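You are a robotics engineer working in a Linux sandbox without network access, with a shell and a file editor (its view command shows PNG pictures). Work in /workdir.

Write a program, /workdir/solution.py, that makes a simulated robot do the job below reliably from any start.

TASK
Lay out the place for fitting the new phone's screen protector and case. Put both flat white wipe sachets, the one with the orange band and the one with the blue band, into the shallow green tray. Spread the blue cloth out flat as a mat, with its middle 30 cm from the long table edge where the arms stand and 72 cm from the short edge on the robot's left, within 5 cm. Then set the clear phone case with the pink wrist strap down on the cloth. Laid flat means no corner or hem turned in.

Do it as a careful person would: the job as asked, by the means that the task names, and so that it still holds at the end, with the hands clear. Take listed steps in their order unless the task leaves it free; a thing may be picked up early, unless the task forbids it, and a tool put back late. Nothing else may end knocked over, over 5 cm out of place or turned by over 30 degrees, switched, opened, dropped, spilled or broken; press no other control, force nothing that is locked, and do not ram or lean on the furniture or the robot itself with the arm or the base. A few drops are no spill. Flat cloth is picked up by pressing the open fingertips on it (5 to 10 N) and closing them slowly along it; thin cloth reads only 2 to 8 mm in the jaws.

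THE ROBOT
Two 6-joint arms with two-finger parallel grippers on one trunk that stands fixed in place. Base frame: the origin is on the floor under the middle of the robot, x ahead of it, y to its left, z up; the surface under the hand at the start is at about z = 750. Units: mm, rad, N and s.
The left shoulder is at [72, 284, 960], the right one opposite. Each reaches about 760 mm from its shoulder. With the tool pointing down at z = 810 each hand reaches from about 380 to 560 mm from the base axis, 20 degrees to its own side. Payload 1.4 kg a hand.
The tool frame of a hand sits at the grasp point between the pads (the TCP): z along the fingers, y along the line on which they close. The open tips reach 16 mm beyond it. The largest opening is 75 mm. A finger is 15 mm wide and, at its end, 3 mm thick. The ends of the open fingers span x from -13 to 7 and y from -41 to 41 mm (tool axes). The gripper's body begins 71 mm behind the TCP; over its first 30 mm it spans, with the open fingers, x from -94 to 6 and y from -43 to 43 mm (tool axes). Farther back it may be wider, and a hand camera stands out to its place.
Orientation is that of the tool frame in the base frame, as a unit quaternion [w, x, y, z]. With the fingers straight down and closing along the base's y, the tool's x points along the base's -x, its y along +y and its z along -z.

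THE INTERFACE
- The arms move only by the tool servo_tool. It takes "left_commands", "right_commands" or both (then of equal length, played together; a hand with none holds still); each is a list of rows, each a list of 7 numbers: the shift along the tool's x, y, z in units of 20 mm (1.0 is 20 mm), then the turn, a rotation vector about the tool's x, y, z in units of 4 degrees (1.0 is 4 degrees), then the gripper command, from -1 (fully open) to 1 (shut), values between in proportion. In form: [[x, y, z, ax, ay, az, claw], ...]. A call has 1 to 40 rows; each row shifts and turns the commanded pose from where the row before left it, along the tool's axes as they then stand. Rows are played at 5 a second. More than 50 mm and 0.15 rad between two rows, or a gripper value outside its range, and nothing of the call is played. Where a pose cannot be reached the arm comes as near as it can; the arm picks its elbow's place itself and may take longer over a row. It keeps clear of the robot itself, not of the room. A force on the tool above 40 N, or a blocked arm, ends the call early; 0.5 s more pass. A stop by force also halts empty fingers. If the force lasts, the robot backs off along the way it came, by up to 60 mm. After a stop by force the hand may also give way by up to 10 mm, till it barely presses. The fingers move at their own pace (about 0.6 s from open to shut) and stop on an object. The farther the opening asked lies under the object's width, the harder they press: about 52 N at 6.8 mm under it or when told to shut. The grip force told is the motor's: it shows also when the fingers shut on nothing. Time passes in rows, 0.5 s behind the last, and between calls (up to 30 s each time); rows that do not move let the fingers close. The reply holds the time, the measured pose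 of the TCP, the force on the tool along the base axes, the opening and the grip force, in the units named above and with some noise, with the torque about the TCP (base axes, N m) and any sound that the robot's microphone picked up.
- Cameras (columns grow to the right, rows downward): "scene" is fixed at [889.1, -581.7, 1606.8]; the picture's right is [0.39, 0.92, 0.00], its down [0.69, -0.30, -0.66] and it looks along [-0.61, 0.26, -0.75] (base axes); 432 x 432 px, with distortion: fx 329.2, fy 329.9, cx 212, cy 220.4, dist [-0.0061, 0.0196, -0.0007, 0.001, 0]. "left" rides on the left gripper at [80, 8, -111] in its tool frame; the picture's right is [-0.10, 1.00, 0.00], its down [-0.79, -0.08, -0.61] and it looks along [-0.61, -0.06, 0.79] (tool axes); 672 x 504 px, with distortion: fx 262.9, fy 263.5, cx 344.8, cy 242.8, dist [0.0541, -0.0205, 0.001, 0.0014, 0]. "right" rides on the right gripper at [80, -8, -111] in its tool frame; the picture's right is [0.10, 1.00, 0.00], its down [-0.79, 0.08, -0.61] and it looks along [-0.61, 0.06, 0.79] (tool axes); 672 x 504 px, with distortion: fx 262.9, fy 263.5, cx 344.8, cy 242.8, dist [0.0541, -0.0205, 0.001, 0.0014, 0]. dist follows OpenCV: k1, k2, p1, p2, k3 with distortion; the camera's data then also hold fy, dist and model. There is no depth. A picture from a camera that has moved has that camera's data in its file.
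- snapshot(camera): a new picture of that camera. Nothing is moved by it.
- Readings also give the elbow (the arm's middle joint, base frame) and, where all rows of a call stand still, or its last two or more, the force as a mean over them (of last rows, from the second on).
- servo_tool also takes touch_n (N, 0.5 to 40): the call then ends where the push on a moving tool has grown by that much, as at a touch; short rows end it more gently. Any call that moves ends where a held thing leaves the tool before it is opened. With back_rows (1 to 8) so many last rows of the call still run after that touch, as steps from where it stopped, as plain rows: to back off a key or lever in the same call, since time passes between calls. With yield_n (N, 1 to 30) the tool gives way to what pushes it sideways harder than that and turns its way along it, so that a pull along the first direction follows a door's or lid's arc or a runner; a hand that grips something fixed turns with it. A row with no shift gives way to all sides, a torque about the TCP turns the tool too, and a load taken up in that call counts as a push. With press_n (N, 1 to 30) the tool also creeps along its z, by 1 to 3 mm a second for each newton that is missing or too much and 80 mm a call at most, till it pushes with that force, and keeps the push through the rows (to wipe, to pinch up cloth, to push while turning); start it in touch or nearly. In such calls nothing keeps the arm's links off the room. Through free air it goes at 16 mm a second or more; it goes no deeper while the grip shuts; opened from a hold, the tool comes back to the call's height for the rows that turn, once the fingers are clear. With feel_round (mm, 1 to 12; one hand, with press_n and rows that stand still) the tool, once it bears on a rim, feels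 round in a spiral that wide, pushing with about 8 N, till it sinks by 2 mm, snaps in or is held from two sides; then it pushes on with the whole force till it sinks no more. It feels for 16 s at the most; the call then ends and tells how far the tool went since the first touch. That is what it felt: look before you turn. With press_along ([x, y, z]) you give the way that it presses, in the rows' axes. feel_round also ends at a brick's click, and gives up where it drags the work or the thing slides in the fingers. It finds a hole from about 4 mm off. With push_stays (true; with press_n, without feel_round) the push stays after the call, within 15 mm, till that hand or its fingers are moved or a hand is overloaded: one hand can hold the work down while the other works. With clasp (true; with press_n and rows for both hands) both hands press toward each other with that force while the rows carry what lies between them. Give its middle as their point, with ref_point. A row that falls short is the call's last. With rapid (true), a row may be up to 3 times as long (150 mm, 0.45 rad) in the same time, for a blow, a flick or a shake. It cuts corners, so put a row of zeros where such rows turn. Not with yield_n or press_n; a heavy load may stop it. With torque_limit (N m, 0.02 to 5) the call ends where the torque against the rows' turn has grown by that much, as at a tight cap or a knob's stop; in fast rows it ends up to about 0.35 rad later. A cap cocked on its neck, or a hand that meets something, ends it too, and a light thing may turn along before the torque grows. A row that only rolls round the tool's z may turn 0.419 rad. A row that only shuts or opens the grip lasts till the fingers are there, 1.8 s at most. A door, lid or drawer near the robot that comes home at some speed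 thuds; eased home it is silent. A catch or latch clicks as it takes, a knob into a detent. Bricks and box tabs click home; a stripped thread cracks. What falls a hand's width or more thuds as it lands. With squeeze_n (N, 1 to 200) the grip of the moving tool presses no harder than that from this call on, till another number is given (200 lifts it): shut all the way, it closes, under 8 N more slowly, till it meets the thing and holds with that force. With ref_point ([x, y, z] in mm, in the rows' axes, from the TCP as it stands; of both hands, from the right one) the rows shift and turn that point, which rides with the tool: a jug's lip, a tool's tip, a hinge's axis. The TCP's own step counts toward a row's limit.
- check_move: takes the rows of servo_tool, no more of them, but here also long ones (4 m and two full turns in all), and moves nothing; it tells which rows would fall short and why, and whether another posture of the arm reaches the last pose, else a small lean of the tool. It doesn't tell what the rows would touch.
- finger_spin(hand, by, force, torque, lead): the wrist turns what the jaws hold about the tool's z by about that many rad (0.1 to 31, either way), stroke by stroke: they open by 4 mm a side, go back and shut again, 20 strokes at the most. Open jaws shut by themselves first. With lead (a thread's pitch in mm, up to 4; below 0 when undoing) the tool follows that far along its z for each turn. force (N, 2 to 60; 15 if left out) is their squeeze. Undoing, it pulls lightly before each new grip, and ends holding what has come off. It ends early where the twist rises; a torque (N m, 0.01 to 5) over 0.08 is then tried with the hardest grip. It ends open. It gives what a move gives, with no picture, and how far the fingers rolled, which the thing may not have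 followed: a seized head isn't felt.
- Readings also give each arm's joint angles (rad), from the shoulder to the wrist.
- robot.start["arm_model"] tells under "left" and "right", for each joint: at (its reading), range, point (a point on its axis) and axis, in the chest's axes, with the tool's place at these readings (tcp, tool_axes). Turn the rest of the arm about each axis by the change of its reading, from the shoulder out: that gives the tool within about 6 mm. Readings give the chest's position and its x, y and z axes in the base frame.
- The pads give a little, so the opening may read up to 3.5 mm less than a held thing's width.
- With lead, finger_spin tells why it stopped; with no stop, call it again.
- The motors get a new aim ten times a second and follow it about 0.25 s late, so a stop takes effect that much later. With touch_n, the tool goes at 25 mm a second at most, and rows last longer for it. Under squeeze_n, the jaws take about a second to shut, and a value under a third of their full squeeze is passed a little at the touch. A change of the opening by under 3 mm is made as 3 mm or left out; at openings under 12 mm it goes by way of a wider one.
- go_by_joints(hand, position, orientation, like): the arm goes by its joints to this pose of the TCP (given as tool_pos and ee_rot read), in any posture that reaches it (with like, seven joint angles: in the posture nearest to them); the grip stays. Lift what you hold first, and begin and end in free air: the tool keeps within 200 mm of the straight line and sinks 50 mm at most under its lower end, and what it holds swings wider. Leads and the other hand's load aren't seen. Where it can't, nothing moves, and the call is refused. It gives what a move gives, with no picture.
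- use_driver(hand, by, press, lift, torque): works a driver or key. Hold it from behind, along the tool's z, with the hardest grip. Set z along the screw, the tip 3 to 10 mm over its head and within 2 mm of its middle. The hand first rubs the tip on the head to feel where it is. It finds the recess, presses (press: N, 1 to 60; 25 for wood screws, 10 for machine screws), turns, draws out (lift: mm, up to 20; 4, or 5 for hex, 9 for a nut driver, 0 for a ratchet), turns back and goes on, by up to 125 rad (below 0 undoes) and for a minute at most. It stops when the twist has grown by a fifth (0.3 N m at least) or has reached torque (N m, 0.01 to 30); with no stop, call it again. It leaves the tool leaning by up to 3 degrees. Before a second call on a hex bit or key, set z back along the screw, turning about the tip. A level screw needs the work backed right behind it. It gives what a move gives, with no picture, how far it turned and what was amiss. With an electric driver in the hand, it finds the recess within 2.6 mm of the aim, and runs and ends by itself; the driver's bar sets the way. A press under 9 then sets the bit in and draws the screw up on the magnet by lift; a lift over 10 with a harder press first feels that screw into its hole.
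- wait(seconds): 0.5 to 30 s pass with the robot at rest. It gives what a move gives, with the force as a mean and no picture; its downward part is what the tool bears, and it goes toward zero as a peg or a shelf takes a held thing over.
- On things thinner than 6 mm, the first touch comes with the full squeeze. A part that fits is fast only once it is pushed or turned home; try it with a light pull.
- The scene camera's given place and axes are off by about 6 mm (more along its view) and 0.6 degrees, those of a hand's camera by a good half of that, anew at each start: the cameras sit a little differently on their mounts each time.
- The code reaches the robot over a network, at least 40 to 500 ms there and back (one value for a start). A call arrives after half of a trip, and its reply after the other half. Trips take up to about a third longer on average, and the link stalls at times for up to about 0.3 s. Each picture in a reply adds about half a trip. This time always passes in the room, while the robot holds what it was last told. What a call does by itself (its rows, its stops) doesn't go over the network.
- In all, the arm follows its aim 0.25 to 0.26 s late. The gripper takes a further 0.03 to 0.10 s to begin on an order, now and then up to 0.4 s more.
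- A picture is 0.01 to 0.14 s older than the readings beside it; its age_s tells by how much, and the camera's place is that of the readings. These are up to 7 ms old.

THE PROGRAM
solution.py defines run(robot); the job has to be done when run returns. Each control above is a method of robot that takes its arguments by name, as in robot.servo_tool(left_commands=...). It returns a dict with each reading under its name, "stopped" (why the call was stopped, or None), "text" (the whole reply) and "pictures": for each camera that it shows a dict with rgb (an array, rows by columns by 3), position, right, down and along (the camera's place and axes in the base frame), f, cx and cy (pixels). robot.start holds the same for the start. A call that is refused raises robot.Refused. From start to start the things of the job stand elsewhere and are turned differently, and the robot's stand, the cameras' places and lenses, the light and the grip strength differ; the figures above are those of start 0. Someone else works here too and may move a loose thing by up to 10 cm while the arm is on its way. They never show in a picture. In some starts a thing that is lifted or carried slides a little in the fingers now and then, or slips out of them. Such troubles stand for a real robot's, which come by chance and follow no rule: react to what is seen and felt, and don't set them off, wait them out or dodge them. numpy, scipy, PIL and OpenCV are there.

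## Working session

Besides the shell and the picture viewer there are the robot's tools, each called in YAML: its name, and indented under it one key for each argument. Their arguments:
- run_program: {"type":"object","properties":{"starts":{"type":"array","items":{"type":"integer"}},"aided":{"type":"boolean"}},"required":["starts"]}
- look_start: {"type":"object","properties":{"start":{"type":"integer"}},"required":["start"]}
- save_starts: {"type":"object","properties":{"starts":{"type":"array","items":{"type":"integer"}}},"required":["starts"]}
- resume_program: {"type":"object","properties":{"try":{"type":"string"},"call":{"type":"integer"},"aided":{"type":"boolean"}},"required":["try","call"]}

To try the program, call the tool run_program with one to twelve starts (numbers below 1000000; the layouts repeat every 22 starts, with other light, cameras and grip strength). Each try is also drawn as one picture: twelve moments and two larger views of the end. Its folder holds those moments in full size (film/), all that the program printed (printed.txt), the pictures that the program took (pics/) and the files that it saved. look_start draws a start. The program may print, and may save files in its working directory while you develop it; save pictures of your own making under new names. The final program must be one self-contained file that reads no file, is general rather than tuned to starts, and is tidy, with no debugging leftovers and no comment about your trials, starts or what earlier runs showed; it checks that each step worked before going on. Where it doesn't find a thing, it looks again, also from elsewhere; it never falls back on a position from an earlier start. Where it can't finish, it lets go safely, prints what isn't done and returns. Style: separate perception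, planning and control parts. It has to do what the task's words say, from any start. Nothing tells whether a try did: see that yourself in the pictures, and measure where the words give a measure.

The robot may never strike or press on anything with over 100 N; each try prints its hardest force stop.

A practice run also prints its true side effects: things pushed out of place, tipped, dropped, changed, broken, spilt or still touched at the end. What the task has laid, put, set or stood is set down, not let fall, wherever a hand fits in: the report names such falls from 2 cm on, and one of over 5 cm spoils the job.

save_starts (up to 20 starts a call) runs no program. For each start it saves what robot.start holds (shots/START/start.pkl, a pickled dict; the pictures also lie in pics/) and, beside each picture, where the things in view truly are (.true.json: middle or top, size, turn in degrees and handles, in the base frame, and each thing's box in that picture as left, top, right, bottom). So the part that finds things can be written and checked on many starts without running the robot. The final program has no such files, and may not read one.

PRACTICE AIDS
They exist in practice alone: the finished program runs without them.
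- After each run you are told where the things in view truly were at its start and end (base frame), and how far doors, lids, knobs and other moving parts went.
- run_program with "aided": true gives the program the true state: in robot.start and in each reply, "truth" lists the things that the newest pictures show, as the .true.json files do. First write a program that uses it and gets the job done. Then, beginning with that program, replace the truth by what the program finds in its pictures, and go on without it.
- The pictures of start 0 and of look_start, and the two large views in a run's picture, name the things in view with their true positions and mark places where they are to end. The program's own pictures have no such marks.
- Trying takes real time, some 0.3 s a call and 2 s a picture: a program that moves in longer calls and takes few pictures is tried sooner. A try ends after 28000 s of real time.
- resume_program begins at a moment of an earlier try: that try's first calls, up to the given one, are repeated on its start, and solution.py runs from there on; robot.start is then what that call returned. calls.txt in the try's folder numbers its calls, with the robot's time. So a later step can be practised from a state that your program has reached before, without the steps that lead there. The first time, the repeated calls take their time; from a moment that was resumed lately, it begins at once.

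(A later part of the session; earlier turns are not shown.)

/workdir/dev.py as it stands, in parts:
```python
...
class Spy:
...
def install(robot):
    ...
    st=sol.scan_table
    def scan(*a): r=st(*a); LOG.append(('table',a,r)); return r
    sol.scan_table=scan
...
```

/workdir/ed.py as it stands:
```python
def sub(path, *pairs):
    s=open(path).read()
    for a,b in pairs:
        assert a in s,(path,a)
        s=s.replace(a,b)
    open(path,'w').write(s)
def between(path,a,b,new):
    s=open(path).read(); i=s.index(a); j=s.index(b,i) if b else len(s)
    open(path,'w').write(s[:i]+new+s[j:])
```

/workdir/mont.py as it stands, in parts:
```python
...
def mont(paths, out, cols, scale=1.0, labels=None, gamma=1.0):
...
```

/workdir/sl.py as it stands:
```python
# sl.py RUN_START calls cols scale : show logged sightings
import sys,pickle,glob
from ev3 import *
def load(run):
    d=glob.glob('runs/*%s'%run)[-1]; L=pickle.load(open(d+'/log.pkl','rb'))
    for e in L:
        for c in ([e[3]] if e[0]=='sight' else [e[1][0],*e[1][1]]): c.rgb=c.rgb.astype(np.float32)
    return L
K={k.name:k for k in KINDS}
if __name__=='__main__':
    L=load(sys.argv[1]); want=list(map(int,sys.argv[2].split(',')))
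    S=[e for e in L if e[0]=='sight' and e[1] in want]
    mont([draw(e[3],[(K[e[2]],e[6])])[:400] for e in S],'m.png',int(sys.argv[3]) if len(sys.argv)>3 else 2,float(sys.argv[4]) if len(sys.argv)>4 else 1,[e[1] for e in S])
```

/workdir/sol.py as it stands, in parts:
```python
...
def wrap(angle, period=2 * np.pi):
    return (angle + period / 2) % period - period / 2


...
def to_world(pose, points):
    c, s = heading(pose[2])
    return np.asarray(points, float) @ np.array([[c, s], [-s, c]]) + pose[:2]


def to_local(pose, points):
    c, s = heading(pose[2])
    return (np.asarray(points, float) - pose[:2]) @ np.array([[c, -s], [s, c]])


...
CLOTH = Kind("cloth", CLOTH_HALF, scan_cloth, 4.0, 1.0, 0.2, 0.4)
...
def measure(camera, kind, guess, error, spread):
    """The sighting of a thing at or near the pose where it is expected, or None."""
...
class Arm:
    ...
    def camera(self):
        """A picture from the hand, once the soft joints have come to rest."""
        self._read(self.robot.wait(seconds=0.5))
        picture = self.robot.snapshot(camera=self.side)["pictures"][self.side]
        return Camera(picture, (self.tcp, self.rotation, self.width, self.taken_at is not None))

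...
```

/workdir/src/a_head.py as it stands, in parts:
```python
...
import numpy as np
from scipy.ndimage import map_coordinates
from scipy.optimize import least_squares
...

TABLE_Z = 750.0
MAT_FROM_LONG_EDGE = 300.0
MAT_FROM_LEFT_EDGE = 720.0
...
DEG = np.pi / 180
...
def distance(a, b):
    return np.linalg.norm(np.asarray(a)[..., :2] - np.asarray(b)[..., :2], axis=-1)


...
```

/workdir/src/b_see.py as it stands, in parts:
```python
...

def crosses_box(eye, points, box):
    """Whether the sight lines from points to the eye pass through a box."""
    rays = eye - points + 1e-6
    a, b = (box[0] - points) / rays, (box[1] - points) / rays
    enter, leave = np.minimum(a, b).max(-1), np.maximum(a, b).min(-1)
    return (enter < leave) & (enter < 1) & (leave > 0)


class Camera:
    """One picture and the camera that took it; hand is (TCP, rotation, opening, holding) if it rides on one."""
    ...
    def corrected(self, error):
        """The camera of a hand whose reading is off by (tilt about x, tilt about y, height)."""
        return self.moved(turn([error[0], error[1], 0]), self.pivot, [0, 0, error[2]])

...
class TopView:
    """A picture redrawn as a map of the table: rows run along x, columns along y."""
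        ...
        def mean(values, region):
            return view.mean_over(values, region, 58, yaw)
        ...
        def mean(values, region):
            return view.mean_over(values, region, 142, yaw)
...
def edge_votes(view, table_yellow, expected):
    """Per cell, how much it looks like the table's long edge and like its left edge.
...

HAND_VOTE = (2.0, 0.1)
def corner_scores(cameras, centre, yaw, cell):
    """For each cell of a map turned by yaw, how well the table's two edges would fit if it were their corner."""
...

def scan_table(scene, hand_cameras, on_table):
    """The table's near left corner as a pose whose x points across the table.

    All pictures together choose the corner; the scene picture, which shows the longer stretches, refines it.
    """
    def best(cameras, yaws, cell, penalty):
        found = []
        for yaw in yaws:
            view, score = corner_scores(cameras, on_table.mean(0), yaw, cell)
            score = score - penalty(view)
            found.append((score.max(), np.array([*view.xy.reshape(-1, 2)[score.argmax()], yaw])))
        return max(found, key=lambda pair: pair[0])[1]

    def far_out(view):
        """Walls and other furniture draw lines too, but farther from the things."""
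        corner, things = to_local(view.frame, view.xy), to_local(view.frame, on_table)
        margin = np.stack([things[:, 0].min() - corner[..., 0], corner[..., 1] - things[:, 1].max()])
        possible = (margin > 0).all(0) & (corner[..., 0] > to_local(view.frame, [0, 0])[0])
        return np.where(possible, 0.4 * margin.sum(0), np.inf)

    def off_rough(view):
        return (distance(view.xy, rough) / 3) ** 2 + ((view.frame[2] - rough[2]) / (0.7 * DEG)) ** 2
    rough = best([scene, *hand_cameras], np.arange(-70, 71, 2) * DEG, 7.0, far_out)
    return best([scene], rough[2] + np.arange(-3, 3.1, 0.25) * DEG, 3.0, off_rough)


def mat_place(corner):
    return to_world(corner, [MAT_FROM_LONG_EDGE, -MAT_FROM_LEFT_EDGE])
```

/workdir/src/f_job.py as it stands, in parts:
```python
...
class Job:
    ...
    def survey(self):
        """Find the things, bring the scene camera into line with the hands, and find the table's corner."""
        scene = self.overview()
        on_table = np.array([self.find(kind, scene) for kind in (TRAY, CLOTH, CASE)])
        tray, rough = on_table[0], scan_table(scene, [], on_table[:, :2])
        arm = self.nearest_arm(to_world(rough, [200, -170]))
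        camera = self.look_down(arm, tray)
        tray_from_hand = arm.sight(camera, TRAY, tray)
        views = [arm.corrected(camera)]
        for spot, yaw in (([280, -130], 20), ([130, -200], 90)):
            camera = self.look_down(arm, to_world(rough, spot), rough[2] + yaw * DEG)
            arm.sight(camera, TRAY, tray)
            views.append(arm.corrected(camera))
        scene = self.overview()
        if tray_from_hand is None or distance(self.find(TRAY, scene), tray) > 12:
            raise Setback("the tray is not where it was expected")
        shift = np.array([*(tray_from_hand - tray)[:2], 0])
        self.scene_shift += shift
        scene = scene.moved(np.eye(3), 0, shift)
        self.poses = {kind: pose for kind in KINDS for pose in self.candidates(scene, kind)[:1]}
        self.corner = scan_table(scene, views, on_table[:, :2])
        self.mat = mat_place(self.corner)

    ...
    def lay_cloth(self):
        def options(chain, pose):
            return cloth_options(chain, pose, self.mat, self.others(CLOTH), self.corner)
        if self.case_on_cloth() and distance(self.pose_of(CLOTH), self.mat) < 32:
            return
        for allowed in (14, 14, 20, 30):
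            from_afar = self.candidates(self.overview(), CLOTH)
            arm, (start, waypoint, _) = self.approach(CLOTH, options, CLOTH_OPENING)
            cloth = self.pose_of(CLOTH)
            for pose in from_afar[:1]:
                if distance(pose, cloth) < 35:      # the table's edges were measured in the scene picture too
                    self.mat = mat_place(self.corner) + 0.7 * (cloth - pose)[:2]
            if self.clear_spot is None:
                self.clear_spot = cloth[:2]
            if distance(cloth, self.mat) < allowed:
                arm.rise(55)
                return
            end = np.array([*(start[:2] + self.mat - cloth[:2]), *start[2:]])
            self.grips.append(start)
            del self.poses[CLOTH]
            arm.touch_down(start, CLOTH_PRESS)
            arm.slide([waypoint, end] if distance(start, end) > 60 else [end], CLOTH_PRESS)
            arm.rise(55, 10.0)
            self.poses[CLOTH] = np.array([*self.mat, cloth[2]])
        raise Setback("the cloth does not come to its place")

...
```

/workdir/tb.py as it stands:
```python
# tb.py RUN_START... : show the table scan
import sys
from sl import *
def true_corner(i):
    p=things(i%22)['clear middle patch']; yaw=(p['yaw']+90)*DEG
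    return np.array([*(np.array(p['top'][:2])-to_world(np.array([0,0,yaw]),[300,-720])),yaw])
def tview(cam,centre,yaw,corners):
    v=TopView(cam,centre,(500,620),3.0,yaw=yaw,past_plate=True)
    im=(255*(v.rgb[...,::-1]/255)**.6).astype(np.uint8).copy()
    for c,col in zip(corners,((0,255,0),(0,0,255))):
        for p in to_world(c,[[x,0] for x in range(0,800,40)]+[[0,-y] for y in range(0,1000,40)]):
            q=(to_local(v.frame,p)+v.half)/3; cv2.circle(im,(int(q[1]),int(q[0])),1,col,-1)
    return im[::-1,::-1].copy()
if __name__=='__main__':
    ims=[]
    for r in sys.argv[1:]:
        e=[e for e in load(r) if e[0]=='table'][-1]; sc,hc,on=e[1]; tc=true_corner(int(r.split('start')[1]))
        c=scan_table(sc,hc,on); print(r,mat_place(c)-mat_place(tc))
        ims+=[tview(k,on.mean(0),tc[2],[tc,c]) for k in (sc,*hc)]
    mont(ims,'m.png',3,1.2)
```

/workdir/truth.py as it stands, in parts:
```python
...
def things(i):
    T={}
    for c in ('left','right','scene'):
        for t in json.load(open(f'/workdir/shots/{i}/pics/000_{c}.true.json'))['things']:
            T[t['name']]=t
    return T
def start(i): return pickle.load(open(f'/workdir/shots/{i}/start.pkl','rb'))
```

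```bash
cd /workdir && cat ev5.py | head -40; python tb.py 022_start18 022_start4 019_start7
```

```text
import sys,time
from tb import *
from multiprocessing import Pool
def one(i):
    s=start(i); T=things(i); 
    for j in (i%22,i%22+22,i%22+44): T={**things(j),**T}
    on=np.array([T[n]['centre'][:2] for n in ('fitting tray','microfibre cloth','clear phone case')])
    tc=true_corner(i); cam=Camera(s['pictures']['scene']); c=scan_table(cam,[],on)
    off=[]
    for k,p in zip((TRAY,CLOTH),on):
        q=k.scan(TopView(cam,p,200,2.0,k.height))[0][1]; off.append(q[:2]-p)
    return i,mat_place(c)-mat_place(tc),off[0],off[1],(c[2]-tc[2])/DEG,to_local(np.array([0,0,tc[2]]),mat_place(c)-mat_place(tc)-off[0])
if __name__=='__main__':
    cv2.setNumThreads(1)
    R=[r for r in Pool(2).map(one,range(102)) if r[0] not in (9,13,18,53,97)]
    for name,d in (('raw',[r[1] for r in R]),('tray',[r[1]-r[2] for r in R]),('cloth',[r[1]-r[3] for r in R])):
        n=np.linalg.norm(d,axis=1); print(name,np.percentile(n,[50,75,90,95,100]),[R[k][0] for k in np.argsort(-n)[:6]])
    print('bias table frame',np.mean([r[5] for r in R],0),np.std([r[5] for r in R],axis=0),'yaw',np.mean([r[4] for r in R]),np.std([r[4] for r in R]))
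022_start18 [ -9.1 -22.5]
022_start4 [  4.1 -27.5]
019_start7 [ 8.5 18.8]
```

View /workdir/m.png

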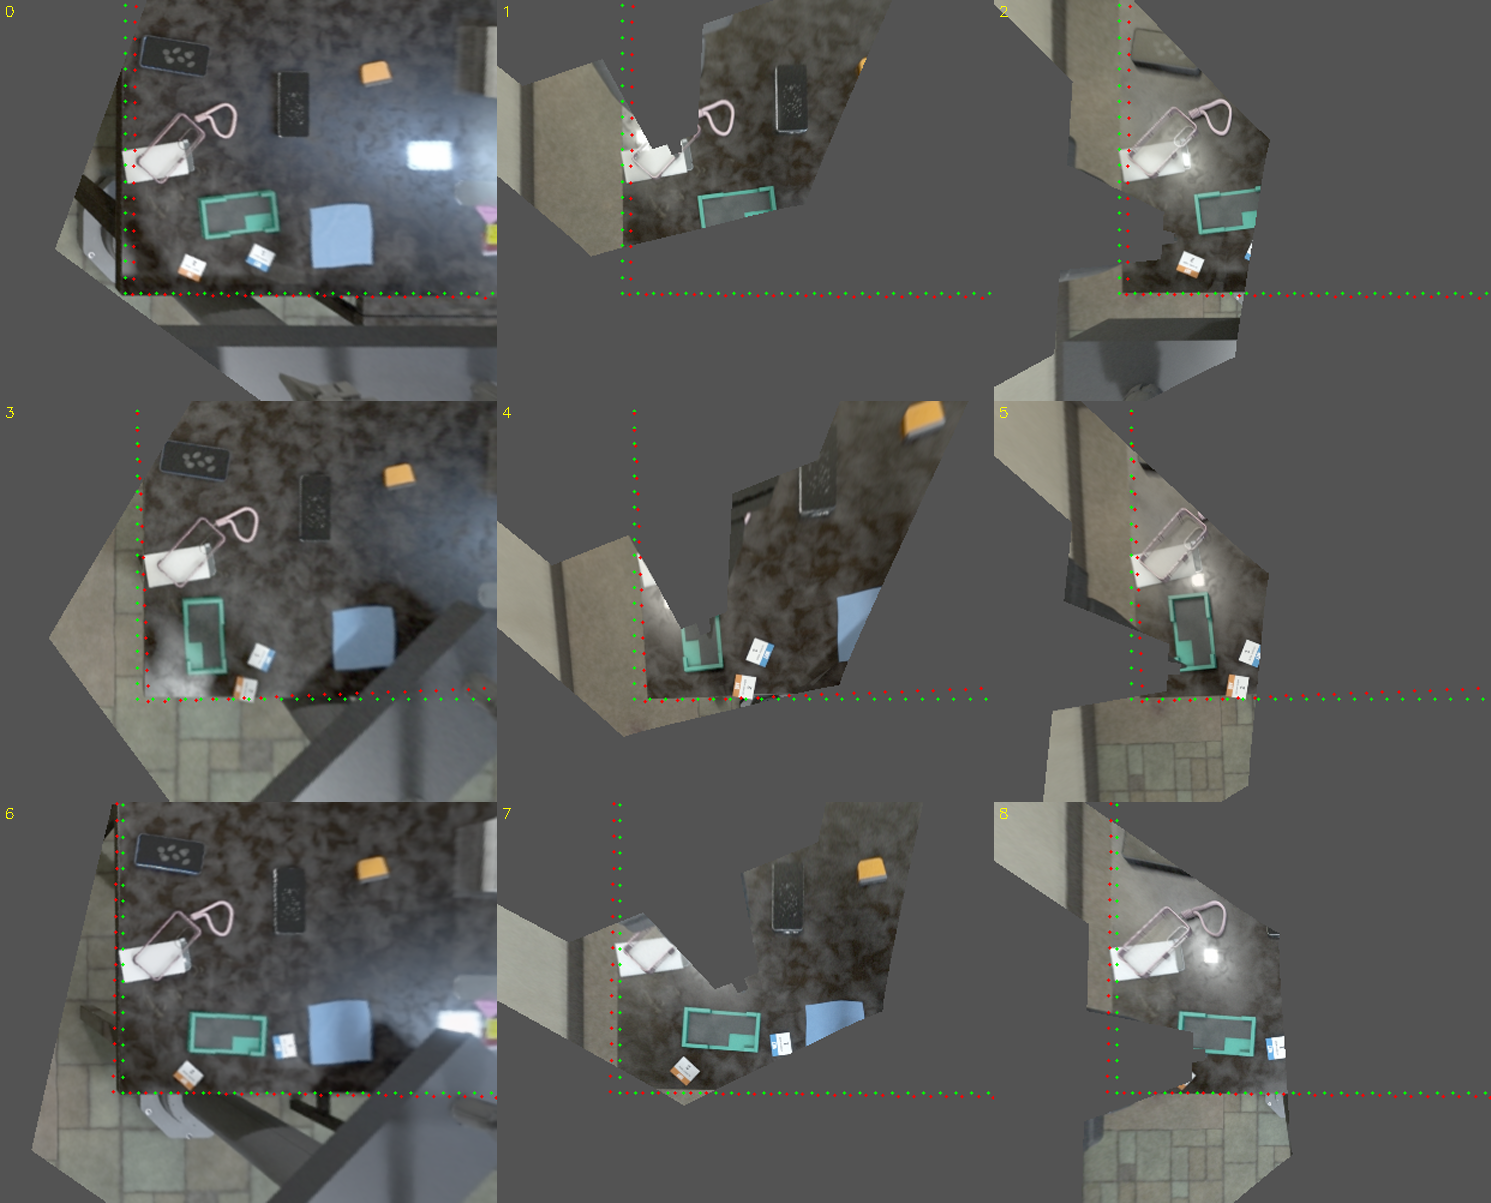

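```bash
cd /workdir && cat > st.py <<'E'
import sys
from tb import *
ims=[]
def strip(cam,c,side):
    f=np.array([*to_world(c,[450,0]),c[2]]) if side else np.array([*to_world(c,[0,-450]),c[2]+np.pi/2])
    v=TopView(cam,f[:2],(480,45),1.5,0,f[2],True)
    return (255*(v.rgb[...,::-1]/255)**.55).astype(np.uint8).transpose(1,0,2).copy()
for i in map(int,sys.argv[1:]):
    cam=Camera(start(i)['pictures']['scene']); tc=true_corner(i)
    print(i,to_local(tc,cam.position[:2]).round(),cam.position[2]-750)
    ims+=[strip(cam,tc,1),strip(cam,tc,0)]
mont(ims,'m.png',2,1,[i for i in sys.argv[1:] for _ in 'ab'])
E
python st.py 18 9 53 4 7 13 1 14 92 43 20 68 78 2 3 6
```

```text
18 [651. 528.] 953.8
9 [411. 528.] 1066.3
53 [142. 594.] 1015.5999999999999
4 [632.  99.] 855.0
7 [337. 277.] 858.0
13 [536. 119.] 911.7
1 [785. 324.] 1090.0
14 [210. 232.] 870.2
92 [374. 163.] 915.5999999999999
43 [-117.  278.] 886.7
20 [  652. -1002.] 852.5
68 [ 600. -974.] 912.4000000000001
78 [ 705. -952.] 844.4000000000001
2 [ 989. -642.] 748.9000000000001
3 [ 917. -758.] 786.0999999999999
6 [ 866. -874.] 766.0
```

View /workdir/m.png

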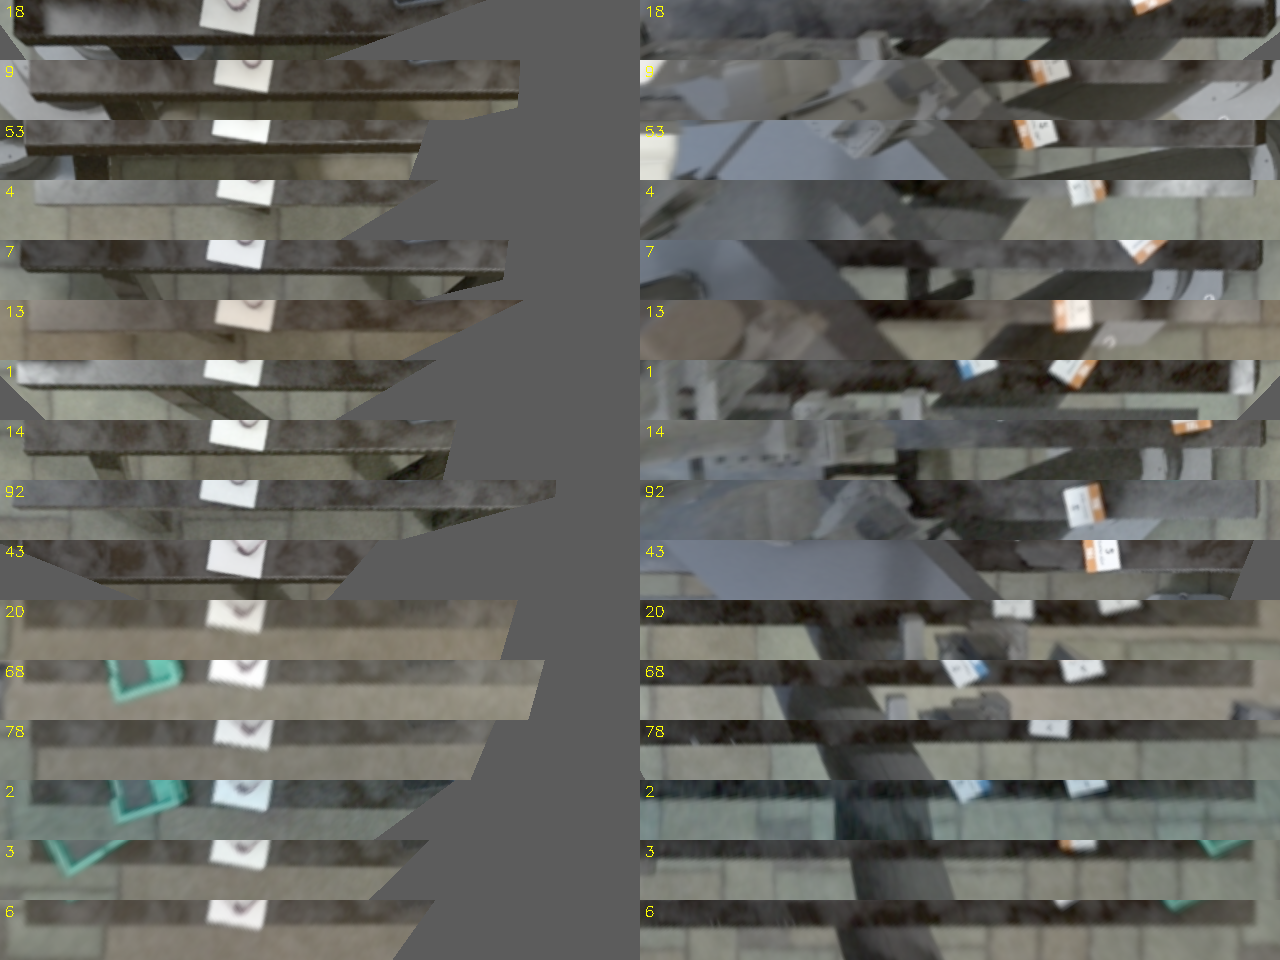

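```bash
cd /workdir && cat > fine.py <<'E'
import sys
from tb import *
from scipy.ndimage import gaussian_filter1d, maximum_filter1d, minimum_filter1d
THICK=22.0; SAT=0.5; PRI=14; 
def sharp_steps(camera, frame, height):
    """For each 45 mm piece of a line, how clearly a sharp step in colour runs along it at each distance beside it."""
    view = TopView(camera, to_world(frame, [450, 0]), (450, 90), 1.5, height, frame[2])
    pieces = np.sqrt(view.rgb).reshape(20, 30, -1, 3).mean(1)
    seen = minimum_filter1d(view.seen.reshape(20, 30, -1).all(1), 15, mode="constant")
    near, far = (np.roll(pieces, n, 1) - np.roll(pieces, -n, 1) for n in (2, 6))
    step = np.linalg.norm(near - far / 3, axis=2)
    return gaussian_filter1d(np.tanh(step / SAT) * seen * (step >= maximum_filter1d(step, 5)), 1.5)*3.76

def line_scores(camera, frame, outwards, slopes, offsets):
    facing = to_local(frame, camera.position[:2])[1] * outwards > 0
    steps = sharp_steps(camera, frame, 0)
    if facing: steps = (steps + sharp_steps(camera, frame, -THICK))*0.6
    along = np.arange(20)
    beside = offsets[:, None] + slopes[:, None, None] * ((along + 0.5) * 45-250)
    return map_coordinates(steps, np.broadcast_arrays(along, (beside + 90) / 1.5), order=1).sum(-1)

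def refine(cameras, rough):
    slopes, offsets = np.arange(-3.5, 3.6, 0.1) * DEG, np.arange(-45., 46)
    left, front = (sum(line_scores(c, rough - [0, 0, t], o, slopes, offsets) for c in cameras) - (offsets / PRI) ** 2/2
                   for t, o in ((0, 1), (np.pi / 2, -1)))
    k = (left.max(1) + front.max(1)-(slopes/(2*DEG))**2/2).argmax()
    return np.array([*to_world(rough, [offsets[front[k].argmax()]-250*slopes[k], offsets[left[k].argmax()]-250*slopes[k]]), rough[2] + slopes[k]])
def one(i):
    s=start(i); T=things(i); rng=np.random.default_rng(i)
    for j in (i%22,i%22+22,i%22+44): T={**things(j),**T}
    tc=true_corner(i); cam=Camera(s['pictures']['scene'])
    p=np.array(T['microfibre cloth']['centre'][:2]); off=CLOTH.scan(TopView(cam,p,200,2.0,1))[0][1][:2]-p
    t=T['fitting tray']; g=np.array([*t['centre'][:2],t['yaw']*DEG]); f=measure(cam,TRAY,g,np.zeros(3),np.array([1e-4,1e-4,.1]))
    ty=wrap(f.pose[2]-g[2],np.pi) if f and f.found>0 else np.nan; to=f.pose[:2]-g[:2] if f else off
    out=[]
    for _ in range(3):
        c=refine([cam],tc+[*to,0]+rng.normal(size=3)*[10,10,1.3*DEG])
        out.append([i,*to_local(np.array([0,0,tc[2]]),mat_place(c)-mat_place(tc)-off),(c[2]-tc[2])/DEG,ty/DEG])
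    return out
if __name__=='__main__':
    from multiprocessing import Pool
    cv2.setNumThreads(1); np.set_printoptions(precision=1,suppress=True)
    R=np.concatenate(Pool(2).map(one,range(102))); n=np.hypot(R[:,1],R[:,2])
    print(np.percentile(n,[50,75,90,95,99,100]),'mean',np.nanmean(R[:,1:],0),'sd',np.nanstd(R[:,1:],0).round(2).tolist(),'yaw-trayyaw',np.nanstd(R[:,3]-R[:,4]),np.isnan(R[:,4]).mean())
    print(R[np.argsort(-n)[:16]])
E
python fine.py
```

```text
[ 8.2 11.3 14.4 15.5 21.3 56. ] mean [ 4.7 -0.6  0.1  0. ] sd [5.49, 7.02, 0.53, 0.94] yaw-trayyaw 0.9912394585929757 0.6666666666666666
[[ 13.   56.    0.6   0.7   nan]
 [ 38.   -0.6  25.2   0.4   nan]
 [ 43.   17.2 -13.1   1.3  -1.5]
 [ 21.   10.  -18.8   0.7  -0.2]
 [ 60.    2.8  20.1   0.1   nan]
 [ 21.    1.8 -19.3   0.7  -0.2]
 [ 64.    8.1  16.7   1.2   nan]
 [  8.   12.5 -12.2   0.6   nan]
 [  8.   12.  -12.7   0.5   nan]
 [ 79.   12.   11.6   2.6   2.2]
 [  8.   11.9 -11.3   0.6   nan]
 [ 90.    7.8 -14.2  -0.7   1.2]
 [ 52.    8.9 -13.1  -0.1  -1.5]
 [ 90.    8.5 -13.2  -0.7   1.2]
 [ 43.    0.6 -15.6  -0.4  -1.5]
 [ 43.   -0.4 -15.5  -0.5  -1.5]]
```

```bash
cd /workdir && cat > tc.py <<'E'
import sys,glob,sol,fine,inspect
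from tb import *
from multiprocessing import Pool
src=inspect.getsource(sol.scan_table); src=src[:src.rindex('    return best([scene]')]+'    return rough\n'; exec(src.replace('def scan_table','def rough_table'),sol.__dict__)
def one(d):
    L=load(d[5:]); T=[e for e in L if e[0]=='table']
    if len(T)<2: return d
    sc,hc,on=T[-1][1]; i=int(d.split('start')[1]); tc=true_corner(i)
    if len(hc)==2:
        e=[e for e in L if e[0]=='sight'][0]; hc=[e[3].corrected(e[6].error),*hc]
    p=to_world(tc,[154,-552]); off=CLOTH.scan(TopView(sc,p,200,2.0,1))[0][1][:2]-p
    out=d[5:].ljust(13)
    def f(c): return ' | %4.0f %4.0f y%4.1f'%(*to_local(tc,mat_place(c)-off)-[300,-720],wrap(c[2]-tc[2])/DEG)
    r=sol.rough_table(sc,hc,on)
    out+=' | c %4.0f %4.0f y%4.1f'%(*to_local(tc,r[:2]),wrap(r[2]-tc[2])/DEG)
    for pri in (14,9):
        fine.PRI=pri; out+=f(fine.refine([sc],r))+f(fine.refine([sc,*hc],r))
    return out
if __name__=='__main__':
    D=sorted(d for p in sys.argv[1:] for d in glob.glob('runs/%s*'%p) if glob.glob(d+'/log.pkl'))
    for r in Pool(2).imap(one,D): print(r)
E
python tc.py 018 019 022
```

```text
018_start12   | c    2   -7 y 0.0 |    4   -4 y-0.7 |    4   -7 y-0.8 |    4   -4 y-0.7 |    4   -7 y-0.8
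018_start18   | c   -4   -8 y 0.0 |    3   -1 y-0.2 |   10   -6 y 0.4 |    3   -8 y-0.2 |   10   -6 y 0.4
018_start5    | c   10   -1 y-1.0 |    5   -3 y-0.1 |    1   -6 y-0.5 |    5   -3 y-0.1 |    1   -6 y-0.5
018_start7    | c    3   19 y-1.0 |    4    2 y 0.3 |   -1    0 y-0.7 |    5    9 y 0.4 |   -1    0 y-0.7
019_start1    | c    8    1 y 0.0 |    2   -1 y-0.1 |   10    3 y-0.1 |    2   -1 y-0.1 |   10    3 y-0.1
019_start18   | c   -4   -8 y 0.0 |    1   -1 y-0.3 |    9   -7 y 0.4 |    1   -8 y-0.3 |    9   -7 y 0.4
019_start5    | c   11   -2 y-1.0 |    4   -4 y-0.1 |    2   -5 y-0.4 |    4   -4 y-0.1 |    2   -5 y-0.4
019_start7    | c   -9   10 y 1.0 |    4    1 y 0.4 |    4    2 y 0.0 |    4    1 y 0.4 |    4    2 y 0.0
022_start0    | c   19   -4 y-1.0 |    4    4 y 0.2 |   -6    5 y-1.4 |    4    4 y 0.2 |   -6    5 y-1.4
022_start13   | c   -4   -0 y 1.0 |   -5    3 y-0.2 |   14    2 y 0.7 |   15    1 y 1.0 |   14    2 y 0.7
022_start14   | c   -5   -9 y 2.0 |    4   -0 y 0.0 |   14    2 y 0.9 |    4   -0 y 0.0 |   14    2 y 0.9
022_start18   | c   -4   -8 y 0.0 |    1   -1 y-0.3 |    9   -7 y 0.4 |    1  -21 y-0.3 |    9   -7 y 0.4
022_start4    | c    2  -33 y 3.0 |    8   -3 y 0.4 |   22   -4 y 1.6 |    8   -3 y 0.4 |   22   -4 y 1.6
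022_start9    | c    8    3 y 1.0 |   -1   -1 y-0.2 |    7   -2 y-0.1 |    7   -1 y-0.2 |    7   -2 y-0.1
```

```bash
cd /workdir && cat > p.py <<'E'
from ed import *
sub('src/a_head.py',('from scipy.ndimage import map_coordinates','from scipy.ndimage import gaussian_filter1d, map_coordinates, maximum_filter1d, minimum_filter1d'),
('TABLE_Z = 750.0\n','TABLE_Z, TABLE_THICKNESS = 750.0, 22.0\n'))
between('src/b_see.py','HAND_VOTE = ','def mat_place','''def corner_scores(cameras, centre, yaw, cell=7.0):
    """For each cell of a map turned by yaw, how well the table's two edges would fit if it were their corner."""
    votes = []
    for camera in cameras:
        view = TopView(camera, centre, (600, 700), cell, yaw=yaw, past_plate=True)
        if camera.gripper:      # at a flatter angle the table shines, and the foot of the wall comes into view
            view.seen &= distance(view.xy, camera.position) < 1.3 * (camera.position[2] - TABLE_Z)
        r, g, b = view.rgb[view.seen & (distance(view.xy, centre) < 190)].T
        grey = np.abs(g - r) < 0.2 * g + 5
        weight, expected = (2.0, 0.1) if camera.gripper else (1.0, 0.0)
        votes.append(weight * edge_votes(view, np.percentile(np.append((g - b)[grey], 4), 75), expected))
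    front, left = np.sum(votes, axis=0) * cell
    lengths = np.stack([np.cumsum(front, axis=1), np.cumsum(left[::-1], axis=0)[::-1]])
    return view, 500 * np.tanh(lengths / 500).sum(0)


def scan_table(cameras, on_table):
    """Roughly, the table's near left corner as a pose whose x points across the table."""
    found = []
    for yaw in np.arange(-70, 71, 2) * DEG:
        view, score = corner_scores(cameras, on_table.mean(0), yaw)
        corner, things = to_local(view.frame, view.xy), to_local(view.frame, on_table)
        margin = np.stack([things[:, 0].min() - corner[..., 0], corner[..., 1] - things[:, 1].max()])
        possible = (margin > 0).all(0) & (corner[..., 0] > to_local(view.frame, [0, 0])[0])
        score = np.where(possible, score - 0.4 * margin.sum(0), -np.inf)    # walls draw lines too, but farther out
        found.append((score.max(), np.array([*view.xy.reshape(-1, 2)[score.argmax()], yaw])))
    return max(found, key=lambda pair: pair[0])[1]


def line_scores(camera, frame, height, slopes, offsets):
    """For lines close to a frame's x axis, in how many 45 mm pieces a sharp step in colour runs along them."""
    view = TopView(camera, to_world(frame, [450, 0]), (450, 105), 1.5, height, frame[2])
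    pieces = np.sqrt(view.rgb).reshape(20, 30, -1, 3).mean(1)
    seen = minimum_filter1d(view.seen.reshape(20, 30, -1).all(1), 15, mode="constant")
    near, far = (np.roll(pieces, cells, 1) - np.roll(pieces, -cells, 1) for cells in (2, 6))
    step = np.linalg.norm(near - far / 3, axis=2)
    sharp = 3.8 * gaussian_filter1d(np.tanh(2 * step) * seen * (step >= maximum_filter1d(step, 5)), 1.5)
    piece = np.arange(20)
    beside = offsets[:, None] + slopes[:, None, None] * (45 * piece + 22.5 - EDGE_PIVOT)
    return map_coordinates(sharp, np.broadcast_arrays(piece, (beside + 105) / 1.5), order=1).sum(-1)


def refine_corner(camera, rough):
    """The table's corner from the two straight edges that a picture shows near a rough estimate."""
    slopes, offsets = np.arange(-4.5, 4.6, 0.1) * DEG, np.arange(-45.0, 46.0)
    edges = []
    for frame, outwards in ((rough - [0, 0, np.pi / 2], -1), (rough, 1)):
        score = line_scores(camera, frame, 0, slopes, offsets)
        if outwards * to_local(frame, camera.position[:2])[1] > 0:      # the lower edge of the top shows as well
            score = 0.6 * (score + line_scores(camera, frame, -TABLE_THICKNESS, slopes, offsets))
        edges.append(score - (offsets / 20) ** 2)
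    best = (np.max(edges, axis=2).sum(0) - (slopes / (3 * DEG)) ** 2).argmax()
    shift = offsets[np.argmax(edges, axis=2)[:, best]] - EDGE_PIVOT * slopes[best]
    return np.array([*to_world(rough, shift), rough[2] + slopes[best]])


''')
sub('src/b_see.py',('''def crosses_box(''','''EDGE_PIVOT = 250.0      # how far from the corner a rough estimate of the table's edges is best


def crosses_box('''))
sub('src/f_job.py',('scan_table(scene, [], on_table[:, :2])','scan_table([scene], on_table[:, :2])'),
('self.corner = scan_table(scene, views, on_table[:, :2])','self.corner = refine_corner(scene, scan_table([scene, *views], on_table[:, :2]))'),
('0.7 * (cloth - pose)','0.85 * (cloth - pose)'))
sub('dev.py',("LOG.append(('table',a,r))","LOG.append(('table',(a[0][0],a[0][1:],a[1]),r))"))
sub('tb.py',('c=scan_table(sc,hc,on)','c=refine_corner(sc,scan_table([sc,*hc],on))'))
E
python p.py; sh build.sh; cat > tc.py <<'E'
import sys,glob
from tb import *
from multiprocessing import Pool
def one(d):
    L=load(d[5:]); T=[e for e in L if e[0]=='table']
    if len(T)<2: return d
    sc,hc,on=T[-1][1]; i=int(d.split('start')[1]); tc=true_corner(i)
    p=to_world(tc,[154,-552]); off=CLOTH.scan(TopView(sc,p,200,2.0,1))[0][1][:2]-p
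    r=scan_table([sc,*hc],on); c=refine_corner(sc,r)
    return d[5:].ljust(14)+' rough %4.0f %4.0f y%4.1f'%(*to_local(tc,r[:2]),wrap(r[2]-tc[2])/DEG)+' | mat %4.0f %4.0f y%4.1f'%(*to_local(tc,mat_place(c)-off)-[300,-720],wrap(c[2]-tc[2])/DEG)
if __name__=='__main__':
    D=sorted(d for p in sys.argv[1:] for d in glob.glob('runs/%s*'%p) if glob.glob(d+'/log.pkl'))
    for r in Pool(2).imap(one,D): print(r)
E
python tc.py 022
```

```text
022_start0     rough    9  -12 y 1.0 | mat    4   10 y 0.2
022_start13    rough   -4   -0 y 1.0 | mat   -5    3 y-0.2
022_start14    rough   -5   -9 y 2.0 | mat    4   -0 y 0.0
022_start18    rough   -4   -8 y 0.0 | mat    1   -1 y-0.3
022_start4     rough   -5  -33 y 3.0 | mat    1   -7 y-0.3
022_start9     rough   20   13 y-3.0 | mat    1   -1 y-0.1
```

run_program:
  starts: [0,4,53,101,92,43]

```text
start 0: the program ran to its end; ended at 244 s after 173 calls; force stops 0; side effects: none; picture: runs/024_start0/film.png
truly, at the start (base frame, mm): dry wipe sachet middle [372.0, 95.0, 751.0], turned 150.0 degrees; fitting tray middle [465.0, -35.0, 756.0], turned 143.0 degrees; wet wipe sachet middle [301.0, -40.0, 751.0], turned 33.0 degrees; microfibre cloth middle [178.0, -252.0, 751.0], its own corners [[170.0, -144.0, 751.0], [74.0, -256.0, 751.0], [184.0, -355.0, 751.0], [280.0, -243.0, 751.0]], 100% lying open; clear middle patch top [163.0, -474.0, 750.0], turned -135.0 degrees; clear phone case middle [641.0, -98.0, 758.0], turned -178.0 degrees; new phone middle [501.0, -394.0, 755.0], turned -135.0 degrees; felt squeegee middle [406.0, -597.0, 753.0], turned -123.0 degrees; wrist strap middle [598.0, -240.0, 754.0]; card holder middle [3.0, -579.0, 752.0], turned -137.0 degrees; screen protector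 middle [629.0, -58.0, 751.0], turned 145.0 degrees; backing film middle [632.0, -60.0, 751.0], turned 145.0 degrees; paper sleeve middle [638.0, -46.0, 752.0]; triangle card middle [-43.0, -566.0, 751.0], turned -99.0 degrees; strap collar middle [640.0, -205.0, 756.0], turned to -0.8 degrees (shut -95.0, open 95.0)
truly, at the end (base frame, mm): dry wipe sachet middle [441.0, -67.0, 755.0], turned 143.0 degrees; fitting tray middle [463.0, -38.0, 756.0], turned 143.0 degrees; wet wipe sachet middle [491.0, -8.0, 755.0], turned 54.0 degrees; microfibre cloth middle [163.0, -486.0, 750.0], its own corners [[159.0, -378.0, 751.0], [59.0, -487.0, 751.0], [165.0, -589.0, 751.0], [265.0, -481.0, 751.0]], 100% lying open; clear middle patch top [163.0, -474.0, 750.0], turned -135.0 degrees; clear phone case middle [172.0, -491.0, 756.0], turned -89.0 degrees; strap collar middle [280.0, -479.0, 756.0], turned to 1.1 degrees (shut -95.0, open 95.0); strap ring middle [262.0, -485.0, 757.0], turned to 40.7 degrees (shut -55.0, open 105.0); wrist strap middle [331.0, -492.0, 754.0]; new phone middle [501.0, -394.0, 755.0], turned -135.0 degrees; felt squeegee middle [406.0, -597.0, 753.0], turned -123.0 degrees
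truly, parts that move: strap collar turns from -95 (shut) to 95 (open) degrees: -0.8 at the start, -1.5 to 87.9 on the way, 1.1 at the end; strap ring turns from -55 (shut) to 105 (open) degrees: 0.1 at the start, 0.1 to 42.1 on the way, 40.7 at the end

start 4: the program ran to its end; ended at 248 s after 167 calls; force stops 0; side effects: none; picture: runs/024_start4/film.png
truly, at the start (base frame, mm): dry wipe sachet middle [329.0, 86.0, 751.0], turned -56.0 degrees; fitting tray middle [502.0, 62.0, 756.0], turned 48.0 degrees; wet wipe sachet middle [359.0, 0.0, 751.0], turned 111.0 degrees; microfibre cloth middle [213.0, -216.0, 751.0], its own corners [[206.0, -109.0, 751.0], [110.0, -221.0, 751.0], [219.0, -319.0, 751.0], [315.0, -207.0, 751.0]], 100% lying open; clear middle patch top [198.0, -438.0, 750.0], turned -135.0 degrees; clear phone case middle [676.0, -62.0, 758.0], turned -178.0 degrees; new phone middle [536.0, -358.0, 755.0], turned -135.0 degrees; card holder middle [39.0, -543.0, 752.0], turned -137.0 degrees; felt squeegee middle [442.0, -562.0, 753.0], turned -123.0 degrees; triangle card middle [-8.0, -531.0, 751.0], turned -99.0 degrees; circle card middle [-37.0, -532.0, 750.0], turned -135.0 degrees; screen protector middle [665.0, -22.0, 751.0], turned 145.0 degrees; backing film middle [668.0, -25.0, 751.0], turned 145.0 degrees; wrist strap middle [633.0, -205.0, 754.0]
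truly, at the end (base frame, mm): dry wipe sachet middle [474.0, 81.0, 755.0], turned 48.0 degrees; fitting tray middle [499.0, 64.0, 756.0], turned 49.0 degrees; wet wipe sachet middle [530.0, 37.0, 755.0], turned 48.0 degrees; microfibre cloth middle [200.0, -445.0, 750.0], its own corners [[216.0, -338.0, 751.0], [98.0, -427.0, 751.0], [184.0, -547.0, 751.0], [301.0, -458.0, 751.0]], 100% lying open; clear middle patch top [198.0, -438.0, 750.0], turned -135.0 degrees; clear phone case middle [201.0, -465.0, 756.0], turned -58.0 degrees; strap collar middle [289.0, -401.0, 756.0], turned to 1.0 degrees (shut -95.0, open 95.0); strap ring middle [275.0, -414.0, 756.0], turned to 34.4 degrees (shut -55.0, open 105.0); wrist strap middle [341.0, -391.0, 754.0]; new phone middle [536.0, -358.0, 755.0], turned -135.0 degrees; felt squeegee middle [442.0, -562.0, 753.0], turned -123.0 degrees; card holder middle [39.0, -543.0, 752.0], turned -137.0 degrees; triangle card middle [-8.0, -531.0, 751.0], turned -99.0 degrees
truly, parts that move: strap collar turns from -95 (shut) to 95 (open) degrees: -0.8 at the start, -0.8 to 86.9 on the way, 1 at the end; strap ring turns from -55 (shut) to 105 (open) degrees: 0.1 at the start, 0.1 to 35.4 on the way, 34.4 at the end

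start 53: the program ran to its end; ended at 210 s after 171 calls; force stops 0; side effects: none; picture: runs/024_start53/film.png
truly, at the start (base frame, mm): dry wipe sachet middle [218.0, -38.0, 751.0], turned 118.0 degrees; fitting tray middle [445.0, -37.0, 756.0], turned 130.0 degrees; wet wipe sachet middle [293.0, -126.0, 751.0], turned -41.0 degrees; microfibre cloth middle [142.0, -287.0, 751.0], its own corners [[135.0, -180.0, 751.0], [39.0, -292.0, 751.0], [148.0, -390.0, 751.0], [244.0, -278.0, 751.0]], 100% lying open; clear middle patch top [127.0, -509.0, 750.0], turned -135.0 degrees; clear phone case middle [605.0, -133.0, 758.0], turned -178.0 degrees; new phone middle [465.0, -429.0, 755.0], turned -135.0 degrees; felt squeegee middle [371.0, -633.0, 753.0], turned -123.0 degrees; wrist strap middle [563.0, -276.0, 754.0]; strap collar middle [604.0, -240.0, 756.0], turned to -0.8 degrees (shut -95.0, open 95.0); screen protector middle [594.0, -93.0, 751.0], turned 145.0 degrees; backing film middle [597.0, -95.0, 751.0], turned 145.0 degrees; paper sleeve middle [603.0, -81.0, 752.0]
truly, at the end (base frame, mm): dry wipe sachet middle [419.0, -61.0, 755.0], turned 40.0 degrees; fitting tray middle [446.0, -36.0, 756.0], turned 130.0 degrees; wet wipe sachet middle [470.0, -13.0, 755.0], turned -50.0 degrees; microfibre cloth middle [142.0, -287.0, 751.0], its own corners [[135.0, -180.0, 751.0], [39.0, -292.0, 751.0], [148.0, -390.0, 751.0], [244.0, -278.0, 751.0]], 100% lying open; clear middle patch top [127.0, -509.0, 750.0], turned -135.0 degrees; clear phone case middle [605.0, -133.0, 758.0], turned -178.0 degrees; new phone middle [465.0, -429.0, 755.0], turned -135.0 degrees; wrist strap middle [563.0, -276.0, 754.0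]; felt squeegee middle [371.0, -633.0, 753.0], turned -123.0 degrees
truly, parts that move: strap collar turns from -95 (shut) to 95 (open) degrees: -0.8 at the start, -0.8 to -0.8 on the way, -0.8 at the end; strap ring turns from -55 (shut) to 105 (open) degrees: 0.1 at the start, 0.1 to 0.1 on the way, 0.1 at the end; new phone power key slides from 0 (shut) to 1 (open) mm: -0 at the start, -0 to -0 on the way, -0 at the end; new phone volume down key slides from 0 (shut) to 1 (open) mm: -0 at the start, -0 to -0 on the way, -0 at the end; new phone volume up key slides from 0 (shut) to 1 (open) mm: -0 at the start, -0 to -0 on the way, -0 at the end

start 101: the program ran to its end; ended at 235 s after 152 calls; force stops 0; side effects: none; picture: runs/024_start101/film.png
truly, at the start (base frame, mm): dry wipe sachet middle [346.0, -37.0, 751.0], turned 132.0 degrees; fitting tray middle [525.0, -95.0, 756.0], turned 116.0 degrees; wet wipe sachet middle [334.0, -145.0, 751.0], turned -18.0 degrees; microfibre cloth middle [249.0, -322.0, 751.0], its own corners [[241.0, -215.0, 751.0], [145.0, -327.0, 751.0], [254.0, -425.0, 751.0], [350.0, -313.0, 751.0]], 100% lying open; clear middle patch top [233.0, -544.0, 750.0], turned -135.0 degrees; clear phone case middle [711.0, -169.0, 758.0], turned -178.0 degrees; new phone middle [571.0, -464.0, 755.0], turned -135.0 degrees; card holder middle [74.0, -649.0, 752.0], turned -137.0 degrees; triangle card middle [27.0, -637.0, 751.0], turned -99.0 degrees; trapezium card middle [-39.0, -585.0, 750.0], turned -130.0 degrees
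truly, at the end (base frame, mm): dry wipe sachet middle [496.0, -116.0, 755.0], turned 116.0 degrees; fitting tray middle [525.0, -100.0, 756.0], turned 116.0 degrees; wet wipe sachet middle [558.0, -85.0, 755.0], turned 26.0 degrees; microfibre cloth middle [221.0, -534.0, 750.0], its own corners [[213.0, -427.0, 751.0], [118.0, -540.0, 751.0], [227.0, -637.0, 751.0], [323.0, -525.0, 751.0]], 100% lying open; clear middle patch top [233.0, -544.0, 750.0], turned -135.0 degrees; clear phone case middle [221.0, -541.0, 756.0], turned 162.0 degrees; strap ring middle [198.0, -628.0, 757.0], turned to 33.3 degrees (shut -55.0, open 105.0); strap collar middle [195.0, -647.0, 756.0], turned to 1.2 degrees (shut -95.0, open 95.0)
truly, parts that move: strap collar turns from -95 (shut) to 95 (open) degrees: -0.8 at the start, -1.4 to 83.9 on the way, 1.2 at the end; strap ring turns from -55 (shut) to 105 (open) degrees: 0.1 at the start, 0.1 to 39 on the way, 33.3 at the end; new phone power key slides from 0 (shut) to 1 (open) mm: -0 at the start, -0 to -0 on the way, -0 at the end; new phone volume down key slides from 0 (shut) to 1 (open) mm: -0 at the start, -0 to -0 on the way, -0 at the end

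start 92: the program ran to its end; ended at 275 s after 163 calls; force stops 0; side effects: none; picture: runs/024_start92/film.png
truly, at the start (base frame, mm): dry wipe sachet middle [330.0, 86.0, 751.0], turned -56.0 degrees; fitting tray middle [502.0, 62.0, 756.0], turned 48.0 degrees; wet wipe sachet middle [359.0, 0.0, 751.0], turned 111.0 degrees; microfibre cloth middle [213.0, -216.0, 751.0], its own corners [[206.0, -109.0, 751.0], [110.0, -221.0, 751.0], [219.0, -319.0, 751.0], [315.0, -207.0, 751.0]], 100% lying open; clear middle patch top [198.0, -438.0, 750.0], turned -135.0 degrees; clear phone case middle [676.0, -63.0, 758.0], turned -178.0 degrees; new phone middle [536.0, -358.0, 755.0], turned -135.0 degrees; felt squeegee middle [442.0, -562.0, 753.0], turned -123.0 degrees; card holder middle [39.0, -543.0, 752.0], turned -137.0 degrees; wrist strap middle [633.0, -205.0, 754.0]; triangle card middle [-8.0, -531.0, 751.0], turned -99.0 degrees; screen protector middle [665.0, -23.0, 751.0], turned 145.0 degrees; backing film middle [668.0, -25.0, 751.0], turned 145.0 degrees; circle card middle [-37.0, -532.0, 750.0], turned -135.0 degrees; paper sleeve middle [674.0, -10.0, 752.0]
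truly, at the end (base frame, mm): dry wipe sachet middle [470.0, 87.0, 755.0], turned 48.0 degrees; fitting tray middle [500.0, 63.0, 756.0], turned 48.0 degrees; wet wipe sachet middle [530.0, 35.0, 755.0], turned 48.0 degrees; microfibre cloth middle [199.0, -440.0, 750.0], its own corners [[205.0, -332.0, 751.0], [96.0, -432.0, 751.0], [192.0, -543.0, 751.0], [301.0, -444.0, 751.0]], 100% lying open; clear middle patch top [198.0, -438.0, 750.0], turned -135.0 degrees; clear phone case middle [200.0, -454.0, 756.0], turned -58.0 degrees; strap collar middle [289.0, -392.0, 756.0], turned to 1.0 degrees (shut -95.0, open 95.0); wrist strap middle [342.0, -390.0, 754.0]; new phone middle [536.0, -358.0, 755.0], turned -135.0 degrees; felt squeegee middle [442.0, -562.0, 753.0], turned -123.0 degrees; card holder middle [39.0, -543.0, 752.0], turned -137.0 degrees; triangle card middle [-8.0, -531.0, 751.0], turned -99.0 degrees
truly, parts that move: strap collar turns from -95 (shut) to 95 (open) degrees: -0.8 at the start, -0.8 to 90.5 on the way, 1 at the end; strap ring turns from -55 (shut) to 105 (open) degrees: 0.1 at the start, 0.1 to 30.4 on the way, 24.2 at the end; new phone power key slides from 0 (shut) to 1 (open) mm: -0 at the start, -0 to -0 on the way, -0 at the end; new phone volume down key slides from 0 (shut) to 1 (open) mm: -0 at the start, -0 to -0 on the way, -0 at the end; new phone volume up key slides from 0 (shut) to 1 (open) mm: -0 at the start, -0 to -0 on the way, -0 at the end

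start 43: the program ran to its end; ended at 232 s after 142 calls; force stops 0; side effects: none; picture: runs/024_start43/film.png
truly, at the start (base frame, mm): dry wipe sachet middle [299.0, -23.0, 751.0], turned 128.0 degrees; fitting tray middle [448.0, -112.0, 756.0], turned 148.0 degrees; wet wipe sachet middle [240.0, -160.0, 751.0], turned -102.0 degrees; microfibre cloth middle [178.0, -322.0, 751.0], its own corners [[170.0, -215.0, 751.0], [74.0, -327.0, 751.0], [184.0, -425.0, 751.0], [280.0, -313.0, 751.0]], 100% lying open; clear middle patch top [163.0, -544.0, 750.0], turned -135.0 degrees; clear phone case middle [641.0, -169.0, 758.0], turned -178.0 degrees; new phone middle [501.0, -464.0, 755.0], turned -135.0 degrees; wrist strap middle [598.0, -311.0, 754.0]; felt squeegee middle [406.0, -668.0, 753.0], turned -123.0 degrees; strap collar middle [640.0, -275.0, 756.0], turned to -0.8 degrees (shut -95.0, open 95.0); backing film middle [632.0, -131.0, 751.0], turned 145.0 degrees; screen protector middle [629.0, -129.0, 751.0], turned 145.0 degrees; paper sleeve middle [638.0, -116.0, 752.0]
truly, at the end (base frame, mm): dry wipe sachet middle [436.0, -139.0, 755.0], turned -32.0 degrees; fitting tray middle [452.0, -105.0, 756.0], turned 148.0 degrees; wet wipe sachet middle [474.0, -77.0, 755.0], turned 148.0 degrees; microfibre cloth middle [157.0, -559.0, 750.0], its own corners [[179.0, -454.0, 751.0], [57.0, -537.0, 751.0], [134.0, -659.0, 750.0], [257.0, -578.0, 751.0]], 100% lying open; clear middle patch top [163.0, -544.0, 750.0], turned -135.0 degrees; clear phone case middle [156.0, -573.0, 756.0], turned 148.0 degrees; new phone middle [501.0, -464.0, 755.0], turned -135.0 degrees
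truly, parts that move: strap collar turns from -95 (shut) to 95 (open) degrees: -0.8 at the start, -0.8 to 91 on the way, 1.1 at the end; strap ring turns from -55 (shut) to 105 (open) degrees: 0.1 at the start, 0.1 to 67 on the way, 62.5 at the end; new phone power key slides from 0 (shut) to 1 (open) mm: -0 at the start, -0 to -0 on the way, -0 at the end; new phone volume down key slides from 0 (shut) to 1 (open) mm: -0 at the start, -0 to -0 on the way, -0 at the end; new phone volume up key slides from 0 (shut) to 1 (open) mm: -0 at the start, -0 to -0 on the way, -0 at the end
```

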